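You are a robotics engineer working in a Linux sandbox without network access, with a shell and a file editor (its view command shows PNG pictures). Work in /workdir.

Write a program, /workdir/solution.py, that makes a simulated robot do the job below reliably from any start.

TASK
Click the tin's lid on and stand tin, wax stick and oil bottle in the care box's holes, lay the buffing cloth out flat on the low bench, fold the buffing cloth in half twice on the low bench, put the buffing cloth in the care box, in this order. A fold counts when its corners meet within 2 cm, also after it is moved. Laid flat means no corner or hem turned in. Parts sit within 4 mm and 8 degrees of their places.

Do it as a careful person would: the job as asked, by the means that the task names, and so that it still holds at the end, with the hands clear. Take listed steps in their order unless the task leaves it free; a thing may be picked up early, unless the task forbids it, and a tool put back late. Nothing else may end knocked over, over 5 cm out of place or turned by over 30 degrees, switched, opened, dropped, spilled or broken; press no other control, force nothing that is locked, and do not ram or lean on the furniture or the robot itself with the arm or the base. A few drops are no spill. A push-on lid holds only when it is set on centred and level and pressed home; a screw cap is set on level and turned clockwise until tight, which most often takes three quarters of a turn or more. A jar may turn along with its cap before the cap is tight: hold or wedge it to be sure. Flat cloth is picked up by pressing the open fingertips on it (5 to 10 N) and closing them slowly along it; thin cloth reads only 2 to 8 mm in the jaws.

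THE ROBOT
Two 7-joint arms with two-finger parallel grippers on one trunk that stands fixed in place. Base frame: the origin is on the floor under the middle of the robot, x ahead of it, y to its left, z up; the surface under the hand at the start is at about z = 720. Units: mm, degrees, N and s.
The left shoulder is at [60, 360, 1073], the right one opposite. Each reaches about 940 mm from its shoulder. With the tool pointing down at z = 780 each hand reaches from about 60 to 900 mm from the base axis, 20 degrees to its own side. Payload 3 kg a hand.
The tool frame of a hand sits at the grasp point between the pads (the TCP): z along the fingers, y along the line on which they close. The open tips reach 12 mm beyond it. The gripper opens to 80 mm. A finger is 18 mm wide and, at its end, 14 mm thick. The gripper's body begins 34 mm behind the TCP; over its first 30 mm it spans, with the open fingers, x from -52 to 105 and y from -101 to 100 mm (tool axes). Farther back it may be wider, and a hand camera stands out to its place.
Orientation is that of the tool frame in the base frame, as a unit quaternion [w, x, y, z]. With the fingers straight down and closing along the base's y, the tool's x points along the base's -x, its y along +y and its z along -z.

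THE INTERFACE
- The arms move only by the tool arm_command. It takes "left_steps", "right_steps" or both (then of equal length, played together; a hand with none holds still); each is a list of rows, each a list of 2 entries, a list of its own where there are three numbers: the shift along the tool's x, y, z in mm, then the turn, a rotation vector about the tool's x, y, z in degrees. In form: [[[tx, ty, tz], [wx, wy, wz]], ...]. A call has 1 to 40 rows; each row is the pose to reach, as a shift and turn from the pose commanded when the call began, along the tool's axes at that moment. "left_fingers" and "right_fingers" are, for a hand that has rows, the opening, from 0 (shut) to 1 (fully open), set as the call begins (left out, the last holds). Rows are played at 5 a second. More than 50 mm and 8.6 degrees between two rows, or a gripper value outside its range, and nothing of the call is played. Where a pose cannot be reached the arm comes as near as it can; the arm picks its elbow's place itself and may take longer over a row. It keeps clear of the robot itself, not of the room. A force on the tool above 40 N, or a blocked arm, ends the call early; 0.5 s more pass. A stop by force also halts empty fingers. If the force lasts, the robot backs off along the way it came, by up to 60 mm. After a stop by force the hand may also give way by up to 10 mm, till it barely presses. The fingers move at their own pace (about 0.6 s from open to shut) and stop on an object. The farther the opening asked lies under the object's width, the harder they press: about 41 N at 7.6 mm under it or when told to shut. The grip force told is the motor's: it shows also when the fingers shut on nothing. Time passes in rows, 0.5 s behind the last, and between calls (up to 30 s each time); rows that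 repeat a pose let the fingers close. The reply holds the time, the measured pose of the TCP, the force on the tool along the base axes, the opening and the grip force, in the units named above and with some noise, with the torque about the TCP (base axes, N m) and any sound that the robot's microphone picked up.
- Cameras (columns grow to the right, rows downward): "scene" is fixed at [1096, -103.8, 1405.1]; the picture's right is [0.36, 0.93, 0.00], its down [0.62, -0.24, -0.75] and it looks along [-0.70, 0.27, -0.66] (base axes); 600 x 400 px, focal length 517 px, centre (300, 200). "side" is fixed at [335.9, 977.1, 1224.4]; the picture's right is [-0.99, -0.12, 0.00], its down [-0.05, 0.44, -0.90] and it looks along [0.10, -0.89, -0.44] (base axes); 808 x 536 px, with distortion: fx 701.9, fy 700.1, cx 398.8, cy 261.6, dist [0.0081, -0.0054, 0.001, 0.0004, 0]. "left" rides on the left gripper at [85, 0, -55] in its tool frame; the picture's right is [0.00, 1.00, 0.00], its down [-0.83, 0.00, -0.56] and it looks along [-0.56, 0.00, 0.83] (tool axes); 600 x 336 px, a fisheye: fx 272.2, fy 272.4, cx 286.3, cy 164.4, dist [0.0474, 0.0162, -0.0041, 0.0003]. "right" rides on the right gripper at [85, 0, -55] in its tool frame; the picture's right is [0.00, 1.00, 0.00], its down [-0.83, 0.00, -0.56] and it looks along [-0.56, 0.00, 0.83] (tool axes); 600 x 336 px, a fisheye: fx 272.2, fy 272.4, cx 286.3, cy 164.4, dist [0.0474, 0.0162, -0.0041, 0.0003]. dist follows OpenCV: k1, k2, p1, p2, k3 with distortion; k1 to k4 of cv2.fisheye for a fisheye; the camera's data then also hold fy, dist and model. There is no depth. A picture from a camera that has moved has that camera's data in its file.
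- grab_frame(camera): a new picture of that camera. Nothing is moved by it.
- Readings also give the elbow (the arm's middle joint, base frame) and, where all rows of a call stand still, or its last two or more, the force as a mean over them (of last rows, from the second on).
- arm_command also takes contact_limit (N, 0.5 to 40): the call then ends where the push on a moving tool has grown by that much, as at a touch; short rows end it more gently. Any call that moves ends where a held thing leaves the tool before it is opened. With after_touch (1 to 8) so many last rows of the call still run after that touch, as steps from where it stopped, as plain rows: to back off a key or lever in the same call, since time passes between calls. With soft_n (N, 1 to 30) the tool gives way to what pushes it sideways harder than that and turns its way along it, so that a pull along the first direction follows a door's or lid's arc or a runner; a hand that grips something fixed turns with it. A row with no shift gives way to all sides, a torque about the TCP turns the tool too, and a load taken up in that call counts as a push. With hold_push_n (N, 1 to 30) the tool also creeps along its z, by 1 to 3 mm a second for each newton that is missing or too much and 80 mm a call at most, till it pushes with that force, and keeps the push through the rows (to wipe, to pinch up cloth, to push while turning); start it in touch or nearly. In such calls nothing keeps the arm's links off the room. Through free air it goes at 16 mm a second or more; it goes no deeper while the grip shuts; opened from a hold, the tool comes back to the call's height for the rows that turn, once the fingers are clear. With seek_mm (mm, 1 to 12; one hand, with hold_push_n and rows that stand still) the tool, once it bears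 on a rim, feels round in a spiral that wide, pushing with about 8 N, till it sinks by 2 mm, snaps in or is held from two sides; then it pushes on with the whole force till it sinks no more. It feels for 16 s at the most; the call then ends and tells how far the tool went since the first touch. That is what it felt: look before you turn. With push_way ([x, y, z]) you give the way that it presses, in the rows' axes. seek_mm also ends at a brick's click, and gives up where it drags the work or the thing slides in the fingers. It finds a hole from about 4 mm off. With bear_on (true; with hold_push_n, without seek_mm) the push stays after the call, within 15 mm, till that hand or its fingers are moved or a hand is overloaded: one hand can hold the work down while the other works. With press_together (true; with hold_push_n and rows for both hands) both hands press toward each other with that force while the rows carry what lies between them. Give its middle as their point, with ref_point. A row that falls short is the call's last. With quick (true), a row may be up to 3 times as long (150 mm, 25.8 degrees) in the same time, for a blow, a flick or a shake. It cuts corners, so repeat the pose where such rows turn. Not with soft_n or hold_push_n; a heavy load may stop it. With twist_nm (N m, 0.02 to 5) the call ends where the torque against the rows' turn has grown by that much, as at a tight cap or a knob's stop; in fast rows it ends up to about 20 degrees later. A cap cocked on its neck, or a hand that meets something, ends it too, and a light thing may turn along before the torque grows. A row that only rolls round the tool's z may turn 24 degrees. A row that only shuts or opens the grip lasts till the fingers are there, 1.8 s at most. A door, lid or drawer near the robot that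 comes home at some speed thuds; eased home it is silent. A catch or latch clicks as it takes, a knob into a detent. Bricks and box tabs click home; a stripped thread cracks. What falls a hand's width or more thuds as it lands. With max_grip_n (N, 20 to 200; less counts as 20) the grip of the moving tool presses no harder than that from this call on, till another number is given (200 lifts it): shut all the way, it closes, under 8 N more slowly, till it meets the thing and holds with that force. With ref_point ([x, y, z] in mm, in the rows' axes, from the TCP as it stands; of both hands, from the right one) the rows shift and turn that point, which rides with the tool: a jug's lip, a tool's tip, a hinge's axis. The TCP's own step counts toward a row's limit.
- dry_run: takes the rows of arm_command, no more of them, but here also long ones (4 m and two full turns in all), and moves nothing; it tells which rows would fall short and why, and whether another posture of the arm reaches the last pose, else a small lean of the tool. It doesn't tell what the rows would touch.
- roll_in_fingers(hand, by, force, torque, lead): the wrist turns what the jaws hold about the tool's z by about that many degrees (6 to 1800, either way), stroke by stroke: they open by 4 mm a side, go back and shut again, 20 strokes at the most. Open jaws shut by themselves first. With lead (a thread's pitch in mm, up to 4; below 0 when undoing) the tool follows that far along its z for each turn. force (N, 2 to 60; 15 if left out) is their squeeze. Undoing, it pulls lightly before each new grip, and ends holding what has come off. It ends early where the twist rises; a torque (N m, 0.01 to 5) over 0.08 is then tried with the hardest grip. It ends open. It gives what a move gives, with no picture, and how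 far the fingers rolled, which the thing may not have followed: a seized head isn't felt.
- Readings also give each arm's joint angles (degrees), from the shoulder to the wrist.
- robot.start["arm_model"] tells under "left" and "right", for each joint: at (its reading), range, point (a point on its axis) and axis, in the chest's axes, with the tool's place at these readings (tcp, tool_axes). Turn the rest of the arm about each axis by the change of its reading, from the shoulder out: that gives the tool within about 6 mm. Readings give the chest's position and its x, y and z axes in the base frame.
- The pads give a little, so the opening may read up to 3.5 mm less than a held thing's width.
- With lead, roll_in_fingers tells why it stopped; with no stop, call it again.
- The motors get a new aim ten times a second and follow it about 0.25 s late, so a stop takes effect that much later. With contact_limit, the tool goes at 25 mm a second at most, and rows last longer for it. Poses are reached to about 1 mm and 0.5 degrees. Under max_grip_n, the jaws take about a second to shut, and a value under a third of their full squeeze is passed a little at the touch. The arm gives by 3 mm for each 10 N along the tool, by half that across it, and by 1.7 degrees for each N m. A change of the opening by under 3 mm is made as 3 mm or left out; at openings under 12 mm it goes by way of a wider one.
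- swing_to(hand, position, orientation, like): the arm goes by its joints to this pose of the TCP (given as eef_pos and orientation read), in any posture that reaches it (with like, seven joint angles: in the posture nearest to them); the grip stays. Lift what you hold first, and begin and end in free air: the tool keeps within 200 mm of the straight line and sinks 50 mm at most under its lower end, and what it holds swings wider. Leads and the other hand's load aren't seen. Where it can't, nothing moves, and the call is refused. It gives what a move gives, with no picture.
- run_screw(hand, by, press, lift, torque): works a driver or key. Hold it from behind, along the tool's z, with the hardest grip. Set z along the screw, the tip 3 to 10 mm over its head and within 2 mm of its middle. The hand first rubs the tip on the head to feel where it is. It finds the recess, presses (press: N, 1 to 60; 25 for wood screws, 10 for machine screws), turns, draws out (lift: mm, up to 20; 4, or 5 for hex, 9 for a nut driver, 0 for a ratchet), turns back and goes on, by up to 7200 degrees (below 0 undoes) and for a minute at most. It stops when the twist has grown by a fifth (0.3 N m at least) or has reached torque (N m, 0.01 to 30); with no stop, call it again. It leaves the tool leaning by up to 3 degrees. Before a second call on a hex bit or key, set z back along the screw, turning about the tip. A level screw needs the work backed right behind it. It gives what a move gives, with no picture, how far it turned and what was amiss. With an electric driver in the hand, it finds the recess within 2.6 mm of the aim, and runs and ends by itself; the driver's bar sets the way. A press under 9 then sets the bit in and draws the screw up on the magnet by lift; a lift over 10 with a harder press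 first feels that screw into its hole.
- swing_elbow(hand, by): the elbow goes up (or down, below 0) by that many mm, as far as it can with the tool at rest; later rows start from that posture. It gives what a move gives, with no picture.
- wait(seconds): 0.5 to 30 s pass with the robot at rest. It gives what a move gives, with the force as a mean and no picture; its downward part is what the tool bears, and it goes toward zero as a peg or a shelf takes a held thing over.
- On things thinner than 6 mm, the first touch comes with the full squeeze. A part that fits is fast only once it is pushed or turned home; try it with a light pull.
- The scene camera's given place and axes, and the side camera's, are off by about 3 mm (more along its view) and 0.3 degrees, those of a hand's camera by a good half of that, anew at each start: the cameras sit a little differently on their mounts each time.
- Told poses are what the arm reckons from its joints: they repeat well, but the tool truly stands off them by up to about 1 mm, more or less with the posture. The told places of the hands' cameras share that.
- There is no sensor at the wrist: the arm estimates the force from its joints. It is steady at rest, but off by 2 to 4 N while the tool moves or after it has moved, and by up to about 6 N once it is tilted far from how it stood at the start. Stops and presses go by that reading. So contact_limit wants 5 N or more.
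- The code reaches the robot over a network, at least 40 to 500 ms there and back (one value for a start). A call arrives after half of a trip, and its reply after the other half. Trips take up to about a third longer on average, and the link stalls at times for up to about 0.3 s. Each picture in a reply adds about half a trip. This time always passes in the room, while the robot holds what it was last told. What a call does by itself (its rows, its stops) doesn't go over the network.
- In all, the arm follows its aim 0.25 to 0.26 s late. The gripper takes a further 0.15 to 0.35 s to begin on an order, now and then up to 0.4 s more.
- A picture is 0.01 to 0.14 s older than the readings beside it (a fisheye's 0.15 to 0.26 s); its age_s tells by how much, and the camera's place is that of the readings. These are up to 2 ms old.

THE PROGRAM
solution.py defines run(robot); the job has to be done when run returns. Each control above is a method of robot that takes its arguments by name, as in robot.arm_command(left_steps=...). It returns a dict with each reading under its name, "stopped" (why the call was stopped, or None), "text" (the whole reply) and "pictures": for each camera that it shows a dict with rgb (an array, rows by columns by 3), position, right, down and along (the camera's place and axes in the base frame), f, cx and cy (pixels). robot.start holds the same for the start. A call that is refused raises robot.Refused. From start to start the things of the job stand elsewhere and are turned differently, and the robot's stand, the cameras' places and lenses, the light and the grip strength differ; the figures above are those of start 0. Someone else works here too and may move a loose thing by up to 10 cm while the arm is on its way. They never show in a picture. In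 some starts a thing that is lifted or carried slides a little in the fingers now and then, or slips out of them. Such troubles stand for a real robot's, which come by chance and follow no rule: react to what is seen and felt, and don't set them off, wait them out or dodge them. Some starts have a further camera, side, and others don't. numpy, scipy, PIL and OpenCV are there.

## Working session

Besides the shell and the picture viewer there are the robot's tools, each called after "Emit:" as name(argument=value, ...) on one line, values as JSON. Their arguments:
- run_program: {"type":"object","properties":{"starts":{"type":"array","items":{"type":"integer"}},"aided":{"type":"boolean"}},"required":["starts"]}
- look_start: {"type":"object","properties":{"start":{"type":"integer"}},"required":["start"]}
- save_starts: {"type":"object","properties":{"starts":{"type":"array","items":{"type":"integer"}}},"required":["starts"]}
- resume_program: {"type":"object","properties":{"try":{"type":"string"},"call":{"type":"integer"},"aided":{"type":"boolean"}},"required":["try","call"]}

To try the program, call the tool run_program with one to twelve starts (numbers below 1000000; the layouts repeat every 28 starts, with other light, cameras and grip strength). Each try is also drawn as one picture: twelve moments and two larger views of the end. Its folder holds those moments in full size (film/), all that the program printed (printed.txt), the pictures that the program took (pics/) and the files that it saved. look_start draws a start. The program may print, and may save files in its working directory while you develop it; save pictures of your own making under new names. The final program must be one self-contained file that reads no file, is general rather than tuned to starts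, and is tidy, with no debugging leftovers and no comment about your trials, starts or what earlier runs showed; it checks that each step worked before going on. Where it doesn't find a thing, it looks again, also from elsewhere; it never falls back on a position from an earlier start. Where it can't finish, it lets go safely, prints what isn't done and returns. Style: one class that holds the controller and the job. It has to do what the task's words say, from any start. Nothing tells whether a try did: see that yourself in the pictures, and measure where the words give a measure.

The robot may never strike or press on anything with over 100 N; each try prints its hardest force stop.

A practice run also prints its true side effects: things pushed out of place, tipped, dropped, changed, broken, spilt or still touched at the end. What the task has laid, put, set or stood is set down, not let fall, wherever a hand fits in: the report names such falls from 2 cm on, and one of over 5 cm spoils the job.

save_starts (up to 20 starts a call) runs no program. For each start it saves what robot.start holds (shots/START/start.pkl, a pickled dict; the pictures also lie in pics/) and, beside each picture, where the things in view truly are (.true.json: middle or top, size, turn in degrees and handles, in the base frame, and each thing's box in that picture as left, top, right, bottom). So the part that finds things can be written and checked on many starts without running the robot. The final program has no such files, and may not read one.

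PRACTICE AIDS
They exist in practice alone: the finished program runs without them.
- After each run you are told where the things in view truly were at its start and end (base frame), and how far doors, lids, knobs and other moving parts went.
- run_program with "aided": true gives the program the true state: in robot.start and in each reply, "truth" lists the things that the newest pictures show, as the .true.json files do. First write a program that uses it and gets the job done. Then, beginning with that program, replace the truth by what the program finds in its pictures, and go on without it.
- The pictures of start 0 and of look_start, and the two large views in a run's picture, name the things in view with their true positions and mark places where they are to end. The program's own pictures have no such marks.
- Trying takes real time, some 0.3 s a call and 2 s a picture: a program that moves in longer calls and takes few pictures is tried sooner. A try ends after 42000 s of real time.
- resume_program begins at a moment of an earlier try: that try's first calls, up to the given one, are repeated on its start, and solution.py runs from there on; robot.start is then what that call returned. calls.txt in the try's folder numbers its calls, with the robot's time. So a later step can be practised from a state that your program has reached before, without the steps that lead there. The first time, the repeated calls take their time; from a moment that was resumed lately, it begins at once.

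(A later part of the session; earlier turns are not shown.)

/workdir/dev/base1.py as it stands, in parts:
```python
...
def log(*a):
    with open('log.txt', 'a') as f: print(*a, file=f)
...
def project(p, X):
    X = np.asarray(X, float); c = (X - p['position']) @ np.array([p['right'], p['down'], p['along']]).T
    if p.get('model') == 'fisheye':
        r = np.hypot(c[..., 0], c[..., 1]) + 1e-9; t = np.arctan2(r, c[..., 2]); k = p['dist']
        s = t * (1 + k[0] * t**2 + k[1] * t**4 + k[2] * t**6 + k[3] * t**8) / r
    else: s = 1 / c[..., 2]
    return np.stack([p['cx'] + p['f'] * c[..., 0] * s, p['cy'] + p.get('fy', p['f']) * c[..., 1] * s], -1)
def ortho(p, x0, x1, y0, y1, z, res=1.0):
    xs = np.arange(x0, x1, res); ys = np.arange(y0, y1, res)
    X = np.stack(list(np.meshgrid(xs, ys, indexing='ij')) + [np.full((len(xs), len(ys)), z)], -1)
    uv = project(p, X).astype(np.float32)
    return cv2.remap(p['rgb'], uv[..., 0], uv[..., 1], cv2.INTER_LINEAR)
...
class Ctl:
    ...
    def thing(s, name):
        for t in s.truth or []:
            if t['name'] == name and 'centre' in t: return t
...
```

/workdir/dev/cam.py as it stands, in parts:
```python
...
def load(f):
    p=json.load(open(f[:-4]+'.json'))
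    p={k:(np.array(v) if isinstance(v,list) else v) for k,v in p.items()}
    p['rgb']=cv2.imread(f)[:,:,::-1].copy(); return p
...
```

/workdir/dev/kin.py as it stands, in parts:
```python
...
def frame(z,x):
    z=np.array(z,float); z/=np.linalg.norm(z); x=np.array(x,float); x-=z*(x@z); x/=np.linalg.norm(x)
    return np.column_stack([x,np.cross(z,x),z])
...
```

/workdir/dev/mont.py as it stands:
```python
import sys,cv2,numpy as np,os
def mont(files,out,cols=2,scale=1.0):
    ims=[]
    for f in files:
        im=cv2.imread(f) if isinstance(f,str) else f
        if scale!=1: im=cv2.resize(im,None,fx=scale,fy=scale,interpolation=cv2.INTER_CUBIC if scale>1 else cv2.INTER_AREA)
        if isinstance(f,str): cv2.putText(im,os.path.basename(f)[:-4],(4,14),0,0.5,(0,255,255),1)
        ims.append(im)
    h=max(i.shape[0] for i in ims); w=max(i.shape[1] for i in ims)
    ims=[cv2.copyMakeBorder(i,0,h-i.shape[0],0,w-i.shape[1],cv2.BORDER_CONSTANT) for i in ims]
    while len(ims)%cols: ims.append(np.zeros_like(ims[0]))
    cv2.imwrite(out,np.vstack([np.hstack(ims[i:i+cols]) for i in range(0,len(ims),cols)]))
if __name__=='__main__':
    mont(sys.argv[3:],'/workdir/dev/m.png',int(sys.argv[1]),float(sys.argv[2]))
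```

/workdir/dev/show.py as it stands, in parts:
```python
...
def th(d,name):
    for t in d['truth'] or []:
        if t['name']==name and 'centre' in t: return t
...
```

View /workdir/dev/m.png

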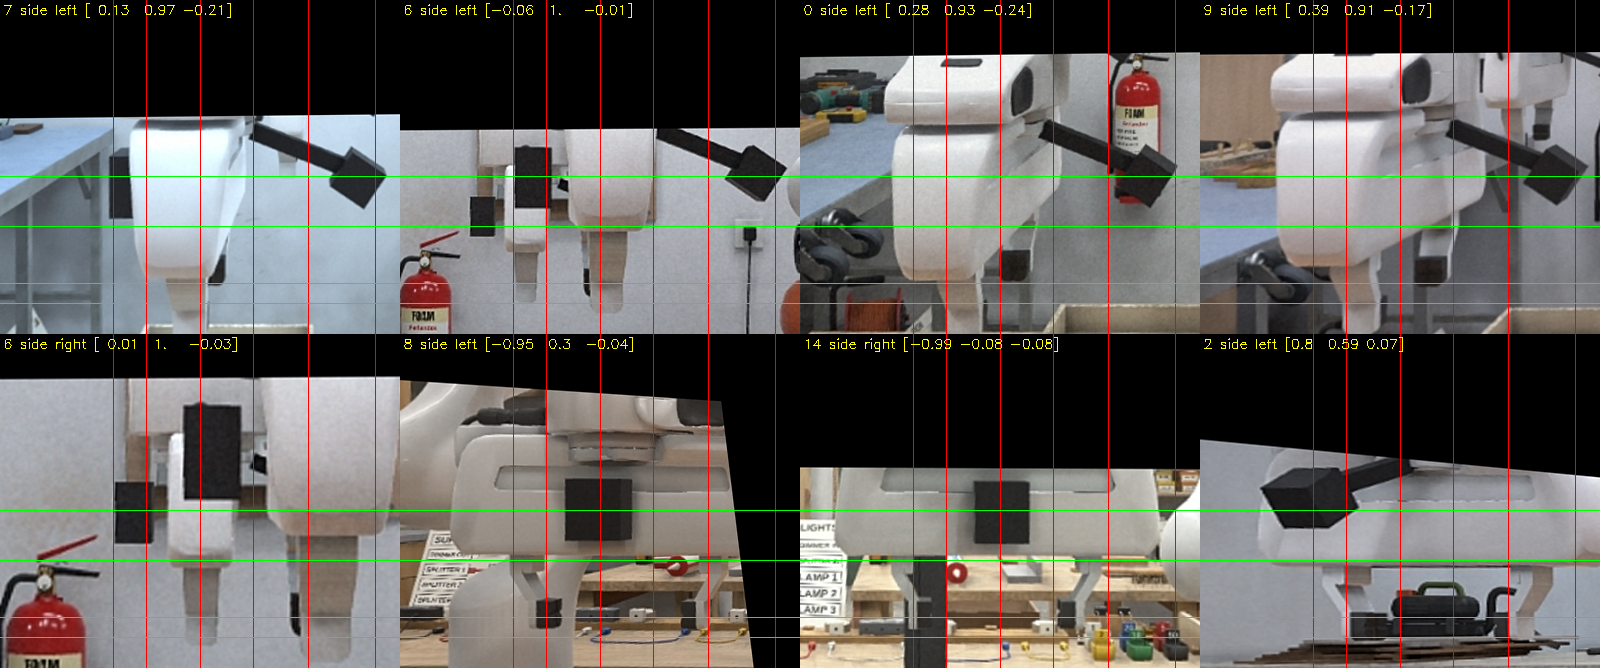

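```bash
cd /workdir
cat > dev/v4.py <<'E'
import sys,pickle,glob; sys.path.insert(0,'/workdir/dev')
from mont import mont
from base1 import *
from show import th
import cv2
# unrolled side profiles of upright things
ims=[]
for s in (2,20,19):
  for name,r,h in (('polish tin',26,34),('polish lid',27.5,12),('wax stick',10,62),('oil bottle',18,92)):
    for f in sorted(glob.glob(f'runs/007_start{s}/p00[48]*')):
        d=pickle.load(open(f,'rb')); t=th(d,name)
        if not t or t['tilt']>3: continue
        c=np.array(t['centre']); p=d['pic']; v=p['position']-c; v[2]=0; v/=np.linalg.norm(v); w=np.array([-v[1],v[0],0])
        a,z=np.meshgrid(np.arange(-35,35,.33),np.arange(110,-15,-.33))
        X=c+a[...,None]*w+(z-h/2)[...,None]*[0,0,1]+v*r
        uv=project(p,X).astype(np.float32); o=cv2.remap(p['rgb'],uv[...,0],uv[...,1],cv2.INTER_CUBIC)[:,:,::-1].copy()
        for zz in range(0,101,10): cv2.line(o,(0,int((110-zz)/.33)),(25,int((110-zz)/.33)),(0,255,0),1)
        ims.append(o)
mont(ims[:16],'/workdir/dev/m.png',8,1)
for s in (2,3,4,7,19,20,22,23):
    o=[]
    for f in sorted(glob.glob(f'runs/007_start{s}/p0*'))[:14:3]:
        d=pickle.load(open(f,'rb')); b=np.array(th(d,'care box')['centre']); 
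        o.append(np.median(ortho(d['pic'],b[0]-60,b[0]+60,b[1]-60,b[1]+30,743,4).reshape(-1,3),0).astype(int).tolist())
    d=pickle.load(open(sorted(glob.glob(f'runs/007_start{s}/p0*'))[0],'rb'))
    print(s,o,'med',np.median(d['pic']['rgb'][30:230,100:500].reshape(-1,3),0))
E
python dev/v4.py
```

```text
2 [[196, 191, 184], [198, 192, 184], [0, 0, 0], [201, 195, 187], [0, 0, 0]] med [148. 136. 123.]
3 [[196, 184, 171], [204, 191, 177], [0, 0, 0], [201, 188, 175], [0, 0, 0]] med [145. 129. 118.]
4 [[180, 183, 180], [171, 174, 170], [0, 0, 0], [174, 177, 174], [0, 0, 0]] med [140. 135. 131.]
7 [[166, 162, 154], [196, 190, 180], [0, 0, 0], [196, 191, 180], [0, 0, 0]] med [143. 132. 119.]
19 [[169, 158, 142], [181, 170, 153], [0, 0, 0], [197, 184, 166], [0, 0, 0]] med [150. 134. 116.]
20 [[200, 187, 166], [197, 184, 162], [0, 0, 0], [212, 197, 174], [0, 0, 0]] med [151. 135. 117.]
22 [[171, 165, 158], [209, 202, 193], [161, 154, 147], [182, 176, 168], [0, 0, 0]] med [143. 132. 127.]
23 [[188, 177, 157], [228, 215, 191], [0, 0, 0], [198, 187, 166], [0, 0, 0]] med [152. 137. 119.]
```

View /workdir/dev/m.png

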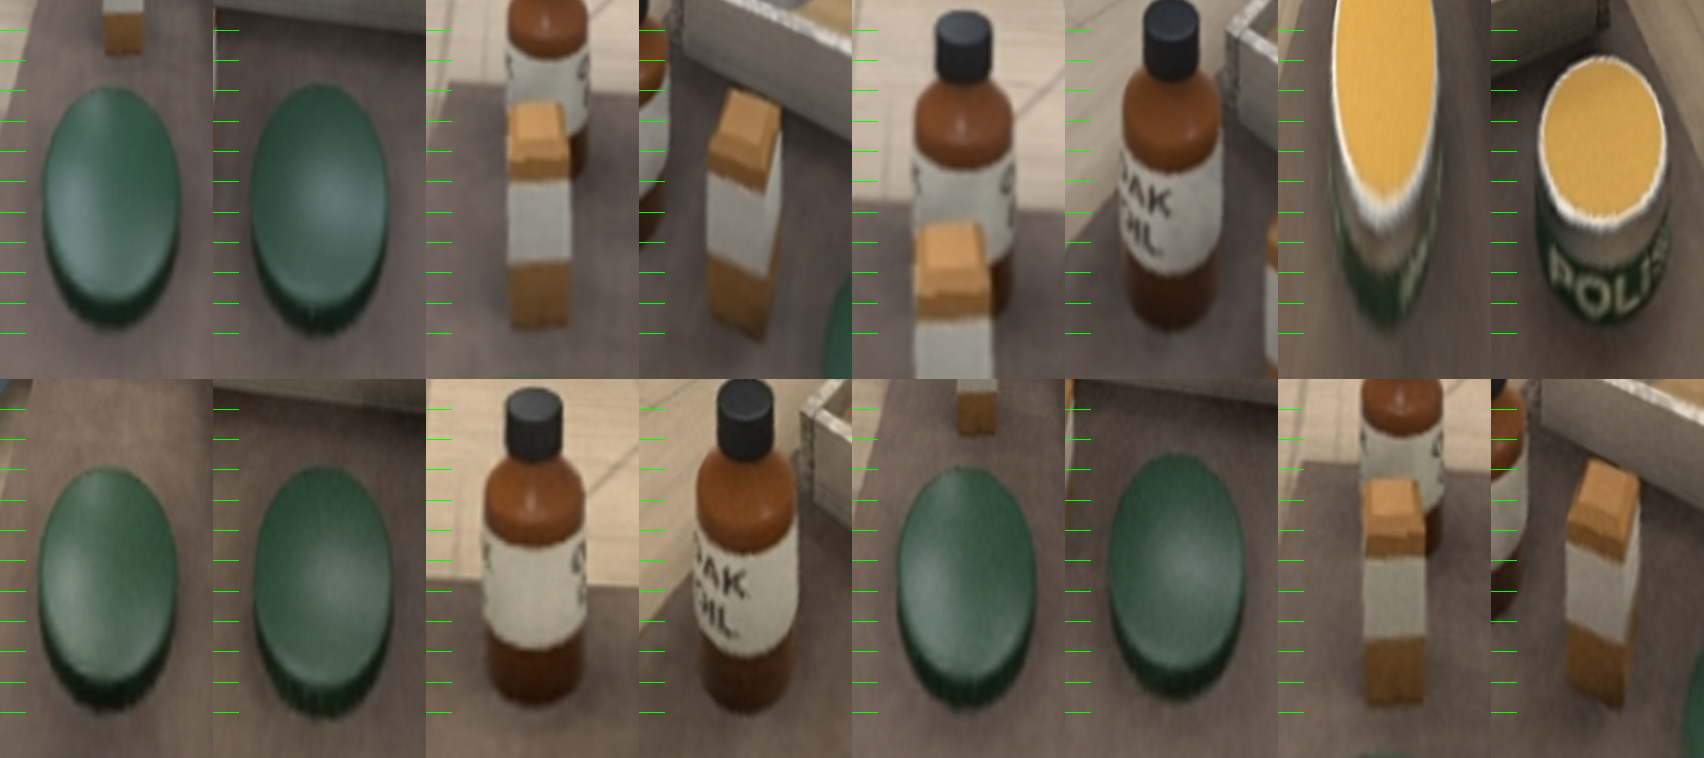

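```bash
cd /workdir; mkdir -p src; cat > src/a_head.py <<'E'
"""Packs a wood care box: lid on the tin; tin, wax stick and oil bottle into their holes;
the buffing cloth laid flat, folded twice and put in. Units: mm, degrees, N; base frame."""
from functools import lru_cache
from types import SimpleNamespace

import cv2
import numpy as np
from scipy.optimize import minimize
from scipy.spatial.transform import Rotation

UP = np.array([0.0, 0.0, 1.0])
SHOULDER = {'left': np.array([60.0, 360.0]), 'right': np.array([60.0, -360.0])}
CAMERA_AT = np.array([85.0, 0.0, -55.0])
CAMERA_ALONG = np.array([-0.5616, 0.0, 0.8275])

# Heights of the bench, the board and the parts of the box.
BENCH, BOARD, FLOOR, INSERT, RIM = 720.0, 737.0, 743.0, 760.0, 777.0

# Holes in the box's own frame: x, y and half the width.
HOLES = {'tin': (-66.5, 113.0, 27.7), 'stick': (9.5, 113.0, 11.5), 'bottle': (72.0, 113.0, 19.5)}

# Outlines from the middle of the foot to the middle of the top: radius, height and colour up to there.
PROFILES = {
    'tin': [(26, 0, 'metal'), (26, 22, 'print'), (26, 34, 'metal'), (24, 34, 'metal'), (0, 34, 'polish')],
    'lid': [(27.5, 0, 'green'), (27.5, 11, 'shade'), (0, 12, 'green')],
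    'stick': [(10, 0, 'wax'), (10, 23, 'wax'), (10, 50, 'label'), (10, 57, 'wax'), (7.5, 62, 'wax'), (0, 62, 'wax')],
    'bottle': [(18, 0, 'glass'), (18, 18, 'glass'), (18, 53, 'label'), (18, 65, 'glass'), (15, 72, 'glass'),
               (9.5, 77, 'glass'), (9.5, 92, 'cap'), (0, 92, 'cap')],
}
TELLTALES = {'tin': ('polish', 'print'), 'lid': ('green',), 'stick': ('wax',), 'bottle': ('glass',)}
E
cat > src/b_colours.py <<'E'

# Mean and covariance of log(red / green), log(blue / green) and log(brightness).
COLOURS = {
}
E
cat > src/c_geom.py <<'E'


def unit(v):
    return np.asarray(v, float) / np.linalg.norm(v)


def turn(axis, degrees):
    return Rotation.from_rotvec(unit(axis) * degrees, degrees=True).as_matrix()


def heading(degrees):
    return np.array([np.cos(np.radians(degrees)), np.sin(np.radians(degrees)), 0.0])


def azimuth(v):
    return np.degrees(np.arctan2(v[1], v[0]))


def wrap(degrees, period=360):
    return (degrees + period / 2) % period - period / 2


def angle_between(a, b):
    return np.degrees(Rotation.from_matrix(a.T @ b).magnitude())


def at(xy, z):
    return np.array([xy[0], xy[1], z], float)


def tool(camera_side, lean=0.0, toward=None):
    """Fingers down with the camera toward an azimuth; the tips then lean toward another (default: the same)."""
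    down = np.column_stack([heading(camera_side), heading(camera_side - 90), -UP])
    return turn(heading((camera_side if toward is None else toward) - 90), lean) @ down


def project(picture, points):
    """Pixels (column, row) of points in a hand camera's fisheye picture."""
    axes = np.array([picture['right'], picture['down'], picture['along']], np.float32)
    c = (points - picture['position']).astype(np.float32) @ axes.T
    r = np.hypot(c[..., 0], c[..., 1]) + 1e-6
    t = np.arctan2(r, c[..., 2])
    k1, k2, k3, k4 = (float(k) for k in picture['dist'])
    t2 = t * t
    s = t * (1 + t2 * (k1 + t2 * (k2 + t2 * (k3 + t2 * k4)))) / r
    return np.stack([picture['cx'] + picture['f'] * c[..., 0] * s, picture['cy'] + picture['fy'] * c[..., 1] * s], -1)


def sample(image, pixels):
    return cv2.remap(image, pixels.astype(np.float32), None, cv2.INTER_LINEAR)


def grid(low, high, z, step):
    """Points of a level plane; rows run along x and columns along y."""
    x, y = np.meshgrid(np.arange(low[0], high[0], step), np.arange(low[1], high[1], step), indexing='ij')
    return np.stack([x, y, np.full(x.shape, float(z))], -1)
E
cat > src/d_see.py <<'E'


def features(picture):
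    if 'features' not in picture:
        rgb = np.log(cv2.GaussianBlur(picture['rgb'].astype(np.float32), (0, 0), 0.6) + 10)
        picture['features'] = np.dstack([rgb[..., 0] - rgb[..., 1], rgb[..., 2] - rgb[..., 1], rgb.mean(2)])
    return picture['features']


def evidence(picture, colour):
    """From -1 to 1 for each pixel: is it of this colour rather than of the picture at large?"""
    if colour not in picture:
        f = features(picture)
        if 'ground' not in picture:
            size = np.array([0.05, 0.05, 0.2], np.float32)
            cell = np.clip((f - (-1, -1.8, 2)) / size, 0, (49, 59, 19)).astype(int) @ (1200, 20, 1)
            picture['ground'] = np.log(np.bincount(cell.ravel())[cell] / cell.size / size.prod() + 0.1)
        mean, covariance = (np.array(part) for part in COLOURS[colour])
        d = f - mean.astype(np.float32)
        own = -0.5 * ((d @ np.linalg.inv(covariance) * d).sum(2) + np.log(np.linalg.det(2 * np.pi * covariance)))
        picture[colour] = (np.tanh((own - picture['ground']) / 2) * picture['clear']).astype(np.float32)
    return picture[colour]


@lru_cache(maxsize=None)
def surface(name, step):
    """Points on a thing, about its middle, with their normals (as long as their areas) and colours."""
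    points, normals, colours = [], [], []
    r0, z0 = 0, 0
    for r1, z1, colour in PROFILES[name]:
        rings = int(np.ceil(np.hypot(r1 - r0, z1 - z0) / step))
        for t in (np.arange(rings) + 0.5) / rings:
            r, z = r0 + t * (r1 - r0), z0 + t * (z1 - z0)
            count = 4 * int(np.ceil(r * 1.8 / step))
            for k in np.arange(count) + 0.5:
                if name == 'stick':
                    side, along = divmod(4 * k / count, 1)
                    out = heading(90 * side)
                    point, girth = r * (out + (2 * along - 1) * heading(90 * side + 90)), 8 * r
                else:
                    out = heading(360 * k / count)
                    point, girth = r * out, 2 * np.pi * r
                points.append(point + (z - height(name) / 2) * UP)
                normals.append(((z1 - z0) * out + (r0 - r1) * UP) * girth / count / rings)
                colours.append(colour)
        r0, z0 = r1, z1
    return np.array(points, np.float32), np.array(normals, np.float32), np.array(colours)


def height(name):
    return PROFILES[name][-1][1]


def radius(name):
    return PROFILES[name][0][0]


def matcher(name, pictures, step):
    """A function that rates many poses of a thing at once: its score, and the score of a perfect match."""
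    points, normals, colours = surface(name, step)
    kinds, kind = np.unique(colours, return_inverse=True)
    stacks = [np.vstack([cv2.GaussianBlur(evidence(p, k), (0, 0), 0.3 + 0.4 * step) for k in kinds]) for p in pictures]

    def rate(middles, axes):
        axes = axes.astype(np.float32).transpose(0, 2, 1)
        where, facing = points @ axes + middles[:, None].astype(np.float32), normals @ axes
        score, best = 0, 0
        for picture, stack in zip(pictures, stacks):
            rows, columns = picture['clear'].shape
            sight = picture['position'].astype(np.float32) - where
            distance = np.linalg.norm(picture['position'] - middles, axis=1, keepdims=True)
            area = np.maximum(np.einsum('ijk,ijk->ij', facing, sight), 0) * picture['f'] ** 2 / distance ** 3
            pixels = np.clip(project(picture, where), 0, (columns - 1, rows - 1)).astype(np.float32)
            best += (area * sample(picture['clear'], pixels)).sum(1)
            pixels[..., 1] += rows * kind
            score += (area * sample(stack, pixels)).sum(1)
        return score, best
    return rate


def climb(rate, middle, axes, spread, rounds=12, count=50):
    """The best pose nearby; spread gives the mm along and the degrees about x, y and z that are searched."""
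    random = np.random.default_rng(0)
    mean, covariance = np.zeros(6), np.diag(np.square(spread, dtype=float))
    for _ in range(rounds):
        tries = random.multivariate_normal(mean, covariance, count, check_valid='ignore')
        turns = Rotation.from_rotvec(tries[:, 3:], degrees=True).as_matrix()
        good = tries[np.argsort(-rate(middle + tries[:, :3], turns @ axes)[0])[:count // 5]]
        covariance = 0.4 * covariance + 0.6 * (good - mean).T @ (good - mean) / len(good)
        mean = good.mean(0)
    middle, axes = middle + mean[:3], Rotation.from_rotvec(mean[3:], degrees=True).as_matrix() @ axes
    score, best = (value[0] for value in rate(middle[None], axes[None]))
    return SimpleNamespace(middle=middle, axes=axes, score=score, match=score / max(best, 100))


def search(name, pictures, low, high):
    """Finds a thing in any pose within an area, from pictures taken at two places or more."""
    plane = grid(low, high, BOARD + 15, 3)
    peaks = []
    for colour in TELLTALES[name]:
        for picture in pictures[:2]:
            heat = cv2.GaussianBlur(np.maximum(sample(evidence(picture, colour), project(picture, plane)), 0), (0, 0), 3)
            spots = np.argwhere((heat == cv2.dilate(heat, np.ones((13, 13)))) & (heat > 0.15))
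            peaks += [plane[i, j] for i, j in sorted(spots, key=lambda s: -heat[s[0], s[1]])[:12]]
    random = np.random.default_rng(0)
    rough, rate = matcher(name, pictures, 8), matcher(name, pictures, 4)
    guesses = []
    for k, peak in enumerate(peaks):
        if all(np.linalg.norm(peak - other) > 15 for other in peaks[:k]):
            tilt = random.choice([0, 0, 30, 90, 90], 400)
            axes = Rotation.from_euler('ZY', np.c_[random.uniform(0, 360, 400), tilt], degrees=True).as_matrix()
            middles = peak + random.normal(0, 0.12 * height(name) + 6, (400, 3))
            middles[:, 2] = random.choice([BENCH, BOARD], 400) + np.where(tilt > 60, radius(name), height(name) / 2)
            score = rough(middles, axes)[0]
            guesses += [(score[tilt == t].max(), middles[tilt == t][score[tilt == t].argmax()],
                         axes[tilt == t][score[tilt == t].argmax()]) for t in (0, 30, 90)]
    guesses.sort(key=lambda guess: -guess[0])
    found = [climb(rate, middle, axes, (6, 6, 6, 15, 15, 15)) for _, middle, axes in guesses[:6]]
    return max(found, key=lambda thing: thing.score, default=None)
E
cat > dev/lib.py <<'E'
import sys,pickle,glob,os,json,time; sys.path.insert(0,'/workdir/dev')
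for f in sorted(glob.glob('/workdir/src/[a-e]_*.py')): exec(compile(open(f).read(),f,'exec'))
from mont import mont
NAME={'tin':'polish tin','lid':'polish lid','stick':'wax stick','bottle':'oil bottle'}
def th(d,name):
    for t in d['truth'] or []:
        if t['name']==name and 'centre' in t: return t
def load(f):
    d=pickle.load(open(f,'rb')); p=d['pic']
    if 'clear' not in p:
        c=np.zeros(p['rgb'].shape[:2],np.float32); c[2:226,2:-2]=1; c[226:300,int(p['cx'])-85:int(p['cx'])+85]=1; p['clear']=c
    return d
def draw(p,name,t,h=60,sc=2.2,o=None):
    pts,nor,col=surface(name,2.5); X=pts@t.axes.T+t.middle; vis=((nor@t.axes.T)*(p['position']-X)).sum(1)>0
    u=project(p,t.middle); uv=(project(p,X)-u+h-.5)*sc+sc/2-.5
    o=cv2.resize(cv2.getRectSubPix(p['rgb'][:,:,::-1].copy(),(2*h,2*h),(float(u[0]),float(u[1]))),None,fx=sc,fy=sc,interpolation=cv2.INTER_CUBIC)
    cv2.polylines(o,[cv2.convexHull(uv.round().astype(np.int32))],True,(0,0,255),1)
    top=uv[pts[:,2]>height(name)/2-1.1]; cv2.polylines(o,[cv2.convexHull(top.round().astype(np.int32))],True,(255,255,0),1)
    return o
E
cat > dev/train.py <<'E'
exec(open('/workdir/dev/lib.py').read())
S={}
for f in sorted(glob.glob('runs/007_*/p0*.pkl')):
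    d=load(f); p=d['pic']
    for n in NAME:
        t=th(d,NAME[n])
        if not t or t['tilt']>2: continue
        pts,nor,col=surface(n,2); R=turn(UP,t['yaw']); X=pts@R.T+t['centre']; N=nor@R.T; v=p['position']-X
        cs=(N*v).sum(1)/np.linalg.norm(N,axis=1)/np.linalg.norm(v,axis=1)
        uv=project(p,X)[None]; F=sample(features(p),uv)[0]; ok=(cs>0.35)&(sample(p['clear'],uv)[0]>0.99)
        # keep away from band borders and silhouettes
        for k in set(col):
            m=np.zeros(p['clear'].shape,np.uint8)
            for u in uv[0][(col==k)&(cs>0)]: cv2.circle(m,(int(round(u[0])),int(round(u[1]))),2,1,-1)
            m=cv2.erode(m,np.ones((7,7) if k not in('shade','metal') else (5,5),np.uint8))
            g=ok&(col==k)&(sample(m.astype(np.float32),uv)[0]>.99)
            S.setdefault(k,[]).append(F[g])
out='\n# Mean and covariance of log(red / green), log(blue / green) and log(brightness).\nCOLOURS = {\n'
for k,v in S.items():
    v=np.vstack(v); keep=np.ones(len(v),bool); m=np.median(v,0); C=np.diag((1.48*np.median(abs(v-m),0))**2)
    for it in range(4):
        dd=((v-m)@np.linalg.inv(C)*(v-m)).sum(1); keep=dd<np.quantile(dd,0.88); m=v[keep].mean(0); C=np.cov(v[keep].T)*1.2
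    C=C+np.diag([0.03,0.04,0.15])**2
    print(k,len(v),m.round(2),np.sqrt(np.diag(C)).round(2))
    out+=f"    '{k}': ({tuple(round(float(x),2) for x in m)}, {tuple(tuple(round(float(x),4) for x in r) for r in C)}),\n"
open('src/b_colours.py','w').write(out+'}\n')
E
python dev/train.py
cat > dev/e1.py <<'E'
exec(open('/workdir/dev/lib.py').read())
ims=[]
for s in (2,3,4,7,19,20,22,23):
    fs=sorted(glob.glob(f'runs/007_start{s}/p0*.pkl')); D=[load(fs[i]) for i in (0,2)]; P=[d['pic'] for d in D]
    b=np.array(th(D[0],'care box')['centre'])
    for n in NAME:
        t0=time.time(); r=search(n,P,b[:2]+(-230,-200),b[:2]+(300,600)); t=th(D[0],NAME[n])
        print(s,n,'err',(r.middle-t['centre']).round(1),'tilt %.0f/%d'%(np.degrees(np.arccos(r.axes[2,2])),t['tilt']),'az %.0f'%azimuth(r.axes[:,2]),'match %.2f score %.0f time %.1f'%(r.match,r.score,time.time()-t0))
        ims.append(draw(P[0],n,r,40,2.5))
mont(ims,'dev/m.png',8,1)
E
python dev/e1.py
```

```text
green 54753 [-0.23 -0.11  4.53] [0.07 0.07 0.23]
shade 1152 [-0.22 -0.22  3.67] [0.11 0.08 0.29]
label 13289 [ 0.04 -0.1   4.88] [0.04 0.06 0.21]
wax 6784 [ 0.29 -0.44  4.68] [0.05 0.07 0.34]
cap 5556 [-0.01  0.04  4.1 ] [0.05 0.06 0.34]
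glass 16247 [ 0.43 -0.48  4.14] [0.08 0.14 0.28]
print 1296 [-0.09 -0.22  3.86] [0.13 0.07 0.4 ]
metal 1144 [ 0.06 -0.11  4.33] [0.06 0.06 0.27]
polish 9388 [ 0.25 -0.65  5.  ] [0.03 0.06 0.18]
2 tin err [ 11.4 -25.9 -38.4] tilt 133/33 az 143 match 0.16 score 336 time 0.5
2 lid err [-1.5 -1.6 -0.5] tilt 2/0 az 169 match 0.73 score 2223 time 0.3
2 stick err [-6.2  2.5 -7.7] tilt 171/0 az 138 match 0.46 score 397 time 0.2
2 bottle err [-0.6 -1.  -1.8] tilt 1/0 az -72 match 0.26 score 475 time 0.5
3 tin err [-2.3 -2.7 -1.4] tilt 5/0 az 166 match 0.46 score 1293 time 0.5
3 lid err [-3.7 -1.6 -3.8] tilt 5/0 az -170 match 0.71 score 2109 time 0.2
3 stick err [-4.3 -0.9  0.7] tilt 96/90 az -179 match 0.36 score 306 time 0.2
3 bottle err [-1.6 -1.1 -2.2] tilt 1/0 az -60 match 0.32 score 581 time 0.5
4 tin err [  -7.2 -187.8   -4.1] tilt 144/90 az -158 match -0.01 score -17 time 0.4
4 lid err [-2.7  0.5 -1.1] tilt 4/0 az -71 match 0.69 score 2125 time 0.3
4 stick err [-8.   4.5 -0.3] tilt 17/0 az -29 match 0.44 score 334 time 0.3
4 bottle err [-0.9  1.9 -6.4] tilt 1/0 az -133 match 0.12 score 216 time 0.3
7 tin err [-1.500e+00 -4.243e+02 -3.000e-01] tilt 130/32 az -119 match 0.26 score 369 time 0.6
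7 lid err [-0.5  0.1 -1.9] tilt 8/0 az -167 match 0.68 score 2079 time 0.3
7 stick err [-3.5 -0.7 -1.8] tilt 5/0 az 7 match 0.17 score 185 time 0.2
7 bottle err [1.2 0.1 0.3] tilt 1/0 az -121 match 0.32 score 526 time 0.6
19 tin err [ 0.6 -4.4 -0. ] tilt 34/31 az 178 match 0.13 score 246 time 0.5
19 lid err [-1.4 -2.9 -3.5] tilt 3/0 az 167 match 0.75 score 2245 time 0.3
19 stick err [-0.8  0.1  0.9] tilt 8/0 az -79 match 0.39 score 374 time 0.3
19 bottle err [ 0.1 -2.4 -1.5] tilt 0/0 az -75 match 0.29 score 525 time 0.6
20 tin err [-0.1 -1.8 -2.3] tilt 6/0 az 152 match 0.47 score 1315 time 0.6
20 lid err [-1.6 -0.4 -6.1] tilt 9/0 az 172 match 0.61 score 1757 time 0.2
20 stick err [-2.3 -1.3 -0.8] tilt 97/90 az 169 match 0.35 score 309 time 0.3
20 bottle err [ 0.4 -0.1 -1.6] tilt 0/0 az -75 match 0.27 score 490 time 0.3
22 tin err [  37.5 -379.    -8.4] tilt 133/34 az -119 match 0.08 score 104 time 0.5
22 lid err [-3.   0.5  0.9] tilt 9/0 az -177 match 0.60 score 1787 time 0.3
22 stick err [-8.7  3.5  3.3] tilt 18/0 az -26 match 0.44 score 341 time 0.2
22 bottle err [-2.4  0.8  0.2] tilt 1/0 az -96 match 0.22 score 397 time 0.5
23 tin err [ 191.7 -107.1   -7.4] tilt 166/90 az 173 match 0.20 score 595 time 0.5
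23 lid err [-0.9 -2.  -2.1] tilt 2/0 az 114 match 0.74 score 2264 time 0.3
23 stick err [0.3 0.5 2.8] tilt 7/0 az -79 match 0.40 score 387 time 0.2
23 bottle err [ 1.1 -1.8 -1.6] tilt 1/0 az -79 match 0.29 score 520 time 0.5
```

View /workdir/dev/m.png

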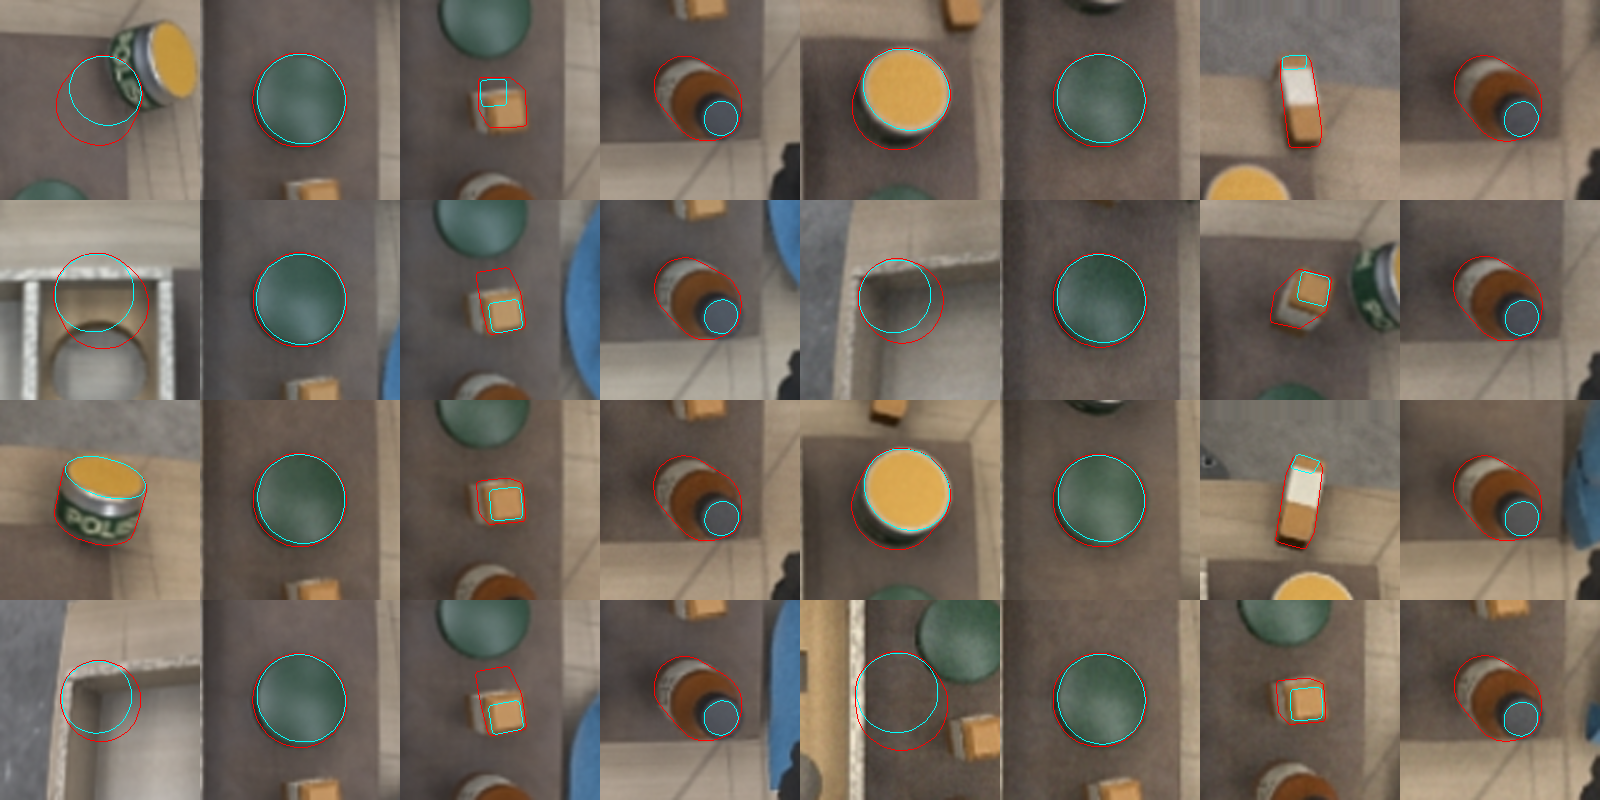

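```bash
cd /workdir; cat > dev/e2.py <<'E'
exec(open('/workdir/dev/lib.py').read())
ims=[]
def row(f,n,ks,h):
    d=load(f); p=d['pic']; u=project(p,np.array(th(d,NAME[n])['centre'])); u=(float(u[0]),float(u[1]))
    ims.append(cv2.resize(cv2.getRectSubPix(p['rgb'][:,:,::-1].copy(),(2*h,2*h),u),(160,160),interpolation=cv2.INTER_CUBIC))
    for k in ks: ims.append(cv2.cvtColor(cv2.resize(cv2.getRectSubPix((127+127*evidence(p,k)).astype(np.uint8),(2*h,2*h),u),(160,160),interpolation=cv2.INTER_CUBIC),cv2.COLOR_GRAY2BGR))
for s in (2,4,22,23):
    fs=sorted(glob.glob(f'runs/007_start{s}/p0*.pkl'))
    for i,h in ((0,35),(6,60)): row(fs[i],'tin',('polish','print','green','metal'),h)
for s in (4,7,3):
    fs=sorted(glob.glob(f'runs/007_start{s}/p0*.pkl'))
    for i,h in ((2,40),(10,60)): row(fs[i],'stick',('wax','label','glass','polish'),h)
mont(ims,'dev/m.png',10,1)
E
python dev/e2.py
```

```text
(no output)
```

View /workdir/dev/m.png

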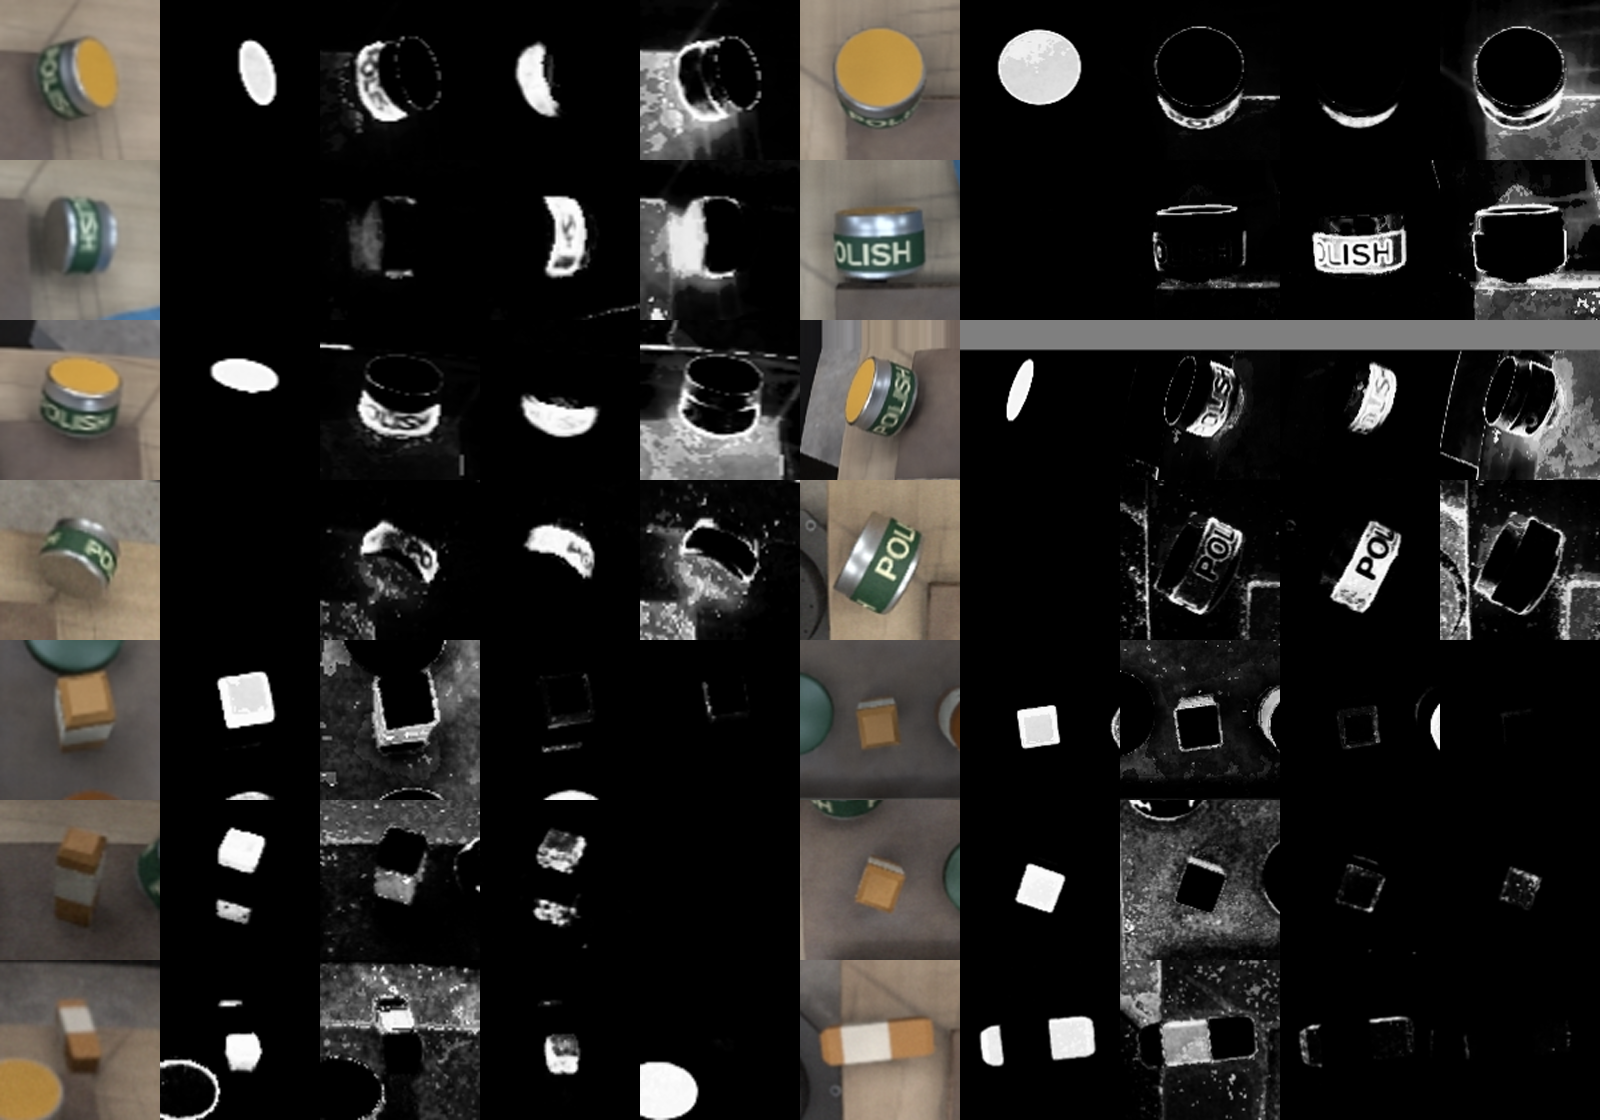

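```bash
cd /workdir; cat > dev/e3.py <<'E'
exec(open('/workdir/dev/lib.py').read())
def shots():
    for s in range(28):
        d=pickle.load(open(f'shots/{s}/start.pkl','rb'))
        for cam in ('left','right'):
            p=d['pictures'][cam]; c=np.zeros(p['rgb'].shape[:2],np.float32); c[2:226,2:-2]=1; p['clear']=c
            yield {'pic':p,'truth':json.load(open(f'shots/{s}/pics/000_{cam}.true.json'))['things']}
def feat(p):
    rgb=np.log(cv2.GaussianBlur(p['rgb'].astype(np.float32),(0,0),0.6)+6)
    f=np.dstack([rgb[...,0]-rgb[...,1],rgb[...,2]-rgb[...,1],rgb.mean(2)])
    return f
S={}; ref=[]
import itertools
for d in itertools.chain(shots(),(load(f) for f in sorted(glob.glob('runs/007_*/p0*.pkl')))):
    p=d['pic']; F=feat(p); b=th(d,'care box')
    if not b: continue
    b=np.array(b['centre'])
    G=grid(b[:2]+(-190,-200),b[:2]+(450,700),720,10); uv=project(p,G); ok=sample(p['clear'],uv)>.99
    g=sample(F,uv)[ok]; g=g[g[:,0]>-0.15]; m=np.median(g,0); ref.append(m); m[2]=0; F=F-m
    def add(k,X):
        uv=project(p,X.reshape(1,-1,3)); ok=sample(p['clear'],uv)[0]>.99; v=sample(F,uv)[0][ok]
        if len(v)>3: S.setdefault(k,[]).append(v[np.random.randint(len(v),size=25)])
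    add('bench',grid(b[:2]+(170,-150),b[:2]+(400,200),720,10)); add('board',grid(b[:2]+(-20,165),b[:2]+(10,180),737,3)); add('floor',grid(b[:2]+(-80,-100),b[:2]+(80,40),743,10)); add('insert',grid(b[:2]+(-30,100),b[:2]+(-8,125),760,3))
    add('shirt',grid(b[:2]+(-30,780),b[:2]+(80,850),755,10))
    c=th(d,'buffing cloth')
    if c: add('cloth',grid(np.array(c['centre'][:2])-20,np.array(c['centre'][:2])+20,750,5))
    for n,k,z,r in (('tin','polish',17,14),('lid','green',6,16),('stick','wax',31,3.5),('bottle','cap',46,4)):
        t=th(d,NAME[n])
        if t and t['tilt']<2:
            c=np.array(t['centre']); add(k,grid(c[:2]-r,c[:2]+r,c[2]+z,r/4))
            w=unit((p['position']-c)*[1,1,0]); el=np.degrees(np.arcsin(unit(p['position']-c)[2])); a=np.array([turn(UP,q)@w for q in np.linspace(-30,30,9)])
            if el<62:
                if n=='bottle': add('glass',np.vstack([c+17*a+[0,0,zz-46] for zz in (8,10,60,63,66)])); add('label',c+18*a+[0,0,-10])
                if n=='stick': add('waxside',np.vstack([c+10*a+[0,0,zz-31] for zz in (9,11,13)]))
                if n=='tin': add('print',np.vstack([c+26*a+[0,0,zz-17] for zz in (9,11,13)]))
                if n=='lid': add('shade',np.vstack([c+27.5*a for zz in (9,)]))
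print('ref',np.percentile(ref,[0,5,50,95,100],axis=0).round(2).T)
for k,v in S.items():
    v=np.vstack(v); print('%8s'%k,len(v),' '.join(str(np.percentile(v[:,i],[3,15,50,85,97]).round(2)) for i in range(3)))
E
python dev/e3.py
```

```text
ref [[ 0.04  0.04  0.11  0.14  0.19]
 [-0.24 -0.21 -0.14 -0.08 -0.05]
 [ 0.    0.    0.    0.    0.  ]]
   bench 3425 [-0.05 -0.01 -0.    0.01  0.01] [-0.03 -0.02 -0.01  0.    0.05] [4.65 4.96 5.07 5.18 5.27]
   board 3700 [-0.06 -0.01  0.01  0.04  0.05] [-0.    0.03  0.06  0.08  0.1 ] [3.87 4.07 4.29 4.48 4.97]
   floor 3200 [-0.06 -0.06 -0.05 -0.04 -0.03] [0.03 0.04 0.06 0.07 0.08] [4.95 5.11 5.23 5.33 5.41]
  insert 3350 [0.05 0.06 0.07 0.09 0.1 ] [-0.21 -0.19 -0.15 -0.13 -0.1 ] [4.7  4.8  4.91 5.02 5.11]
   shirt 1025 [0.32 0.37 0.44 0.48 0.5 ] [-0.51 -0.45 -0.33 -0.21 -0.12] [4.47 4.64 4.8  4.94 5.05]
   cloth 2425 [-0.55 -0.53 -0.48 -0.37 -0.3 ] [0.28 0.32 0.37 0.39 0.4 ] [4.04 4.42 4.69 4.86 5.  ]
   green 3775 [-0.52 -0.46 -0.35 -0.28 -0.25] [-0.11 -0.07  0.01  0.06  0.08] [4.03 4.18 4.43 4.64 4.78]
   shade 1425 [-0.49 -0.44 -0.35 -0.15 -0.08] [-0.21 -0.17 -0.11 -0.03  0.01] [3.15 3.28 3.53 3.88 4.22]
     wax 3000 [0.16 0.17 0.18 0.2  0.21] [-0.38 -0.34 -0.3  -0.26 -0.23] [4.59 4.7  4.85 4.97 5.02]
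 waxside 1425 [0.17 0.21 0.24 0.25 0.27] [-0.45 -0.42 -0.38 -0.33 -0.22] [3.61 3.88 4.02 4.2  4.28]
     cap 3250 [-0.15 -0.14 -0.13 -0.11 -0.07] [0.11 0.17 0.19 0.2  0.21] [3.79 3.95 4.16 4.47 4.57]
   glass 2500 [0.19 0.26 0.37 0.4  0.44] [-0.56 -0.45 -0.37 -0.23 -0.12] [3.04 3.34 3.96 4.28 4.59]
   label 2425 [-0.08 -0.07 -0.05 -0.04  0.01] [-0.04  0.01  0.03  0.05  0.06] [4.41 4.57 4.82 4.98 5.08]
  polish 1150 [0.13 0.14 0.14 0.15 0.16] [-0.64 -0.6  -0.53 -0.48 -0.45] [4.72 4.79 4.94 5.03 5.08]
   print 725 [-0.48 -0.36 -0.16 -0.11 -0.07] [-0.18 -0.13 -0.08 -0.04 -0.02] [3.18 3.46 3.92 4.29 4.49]
```

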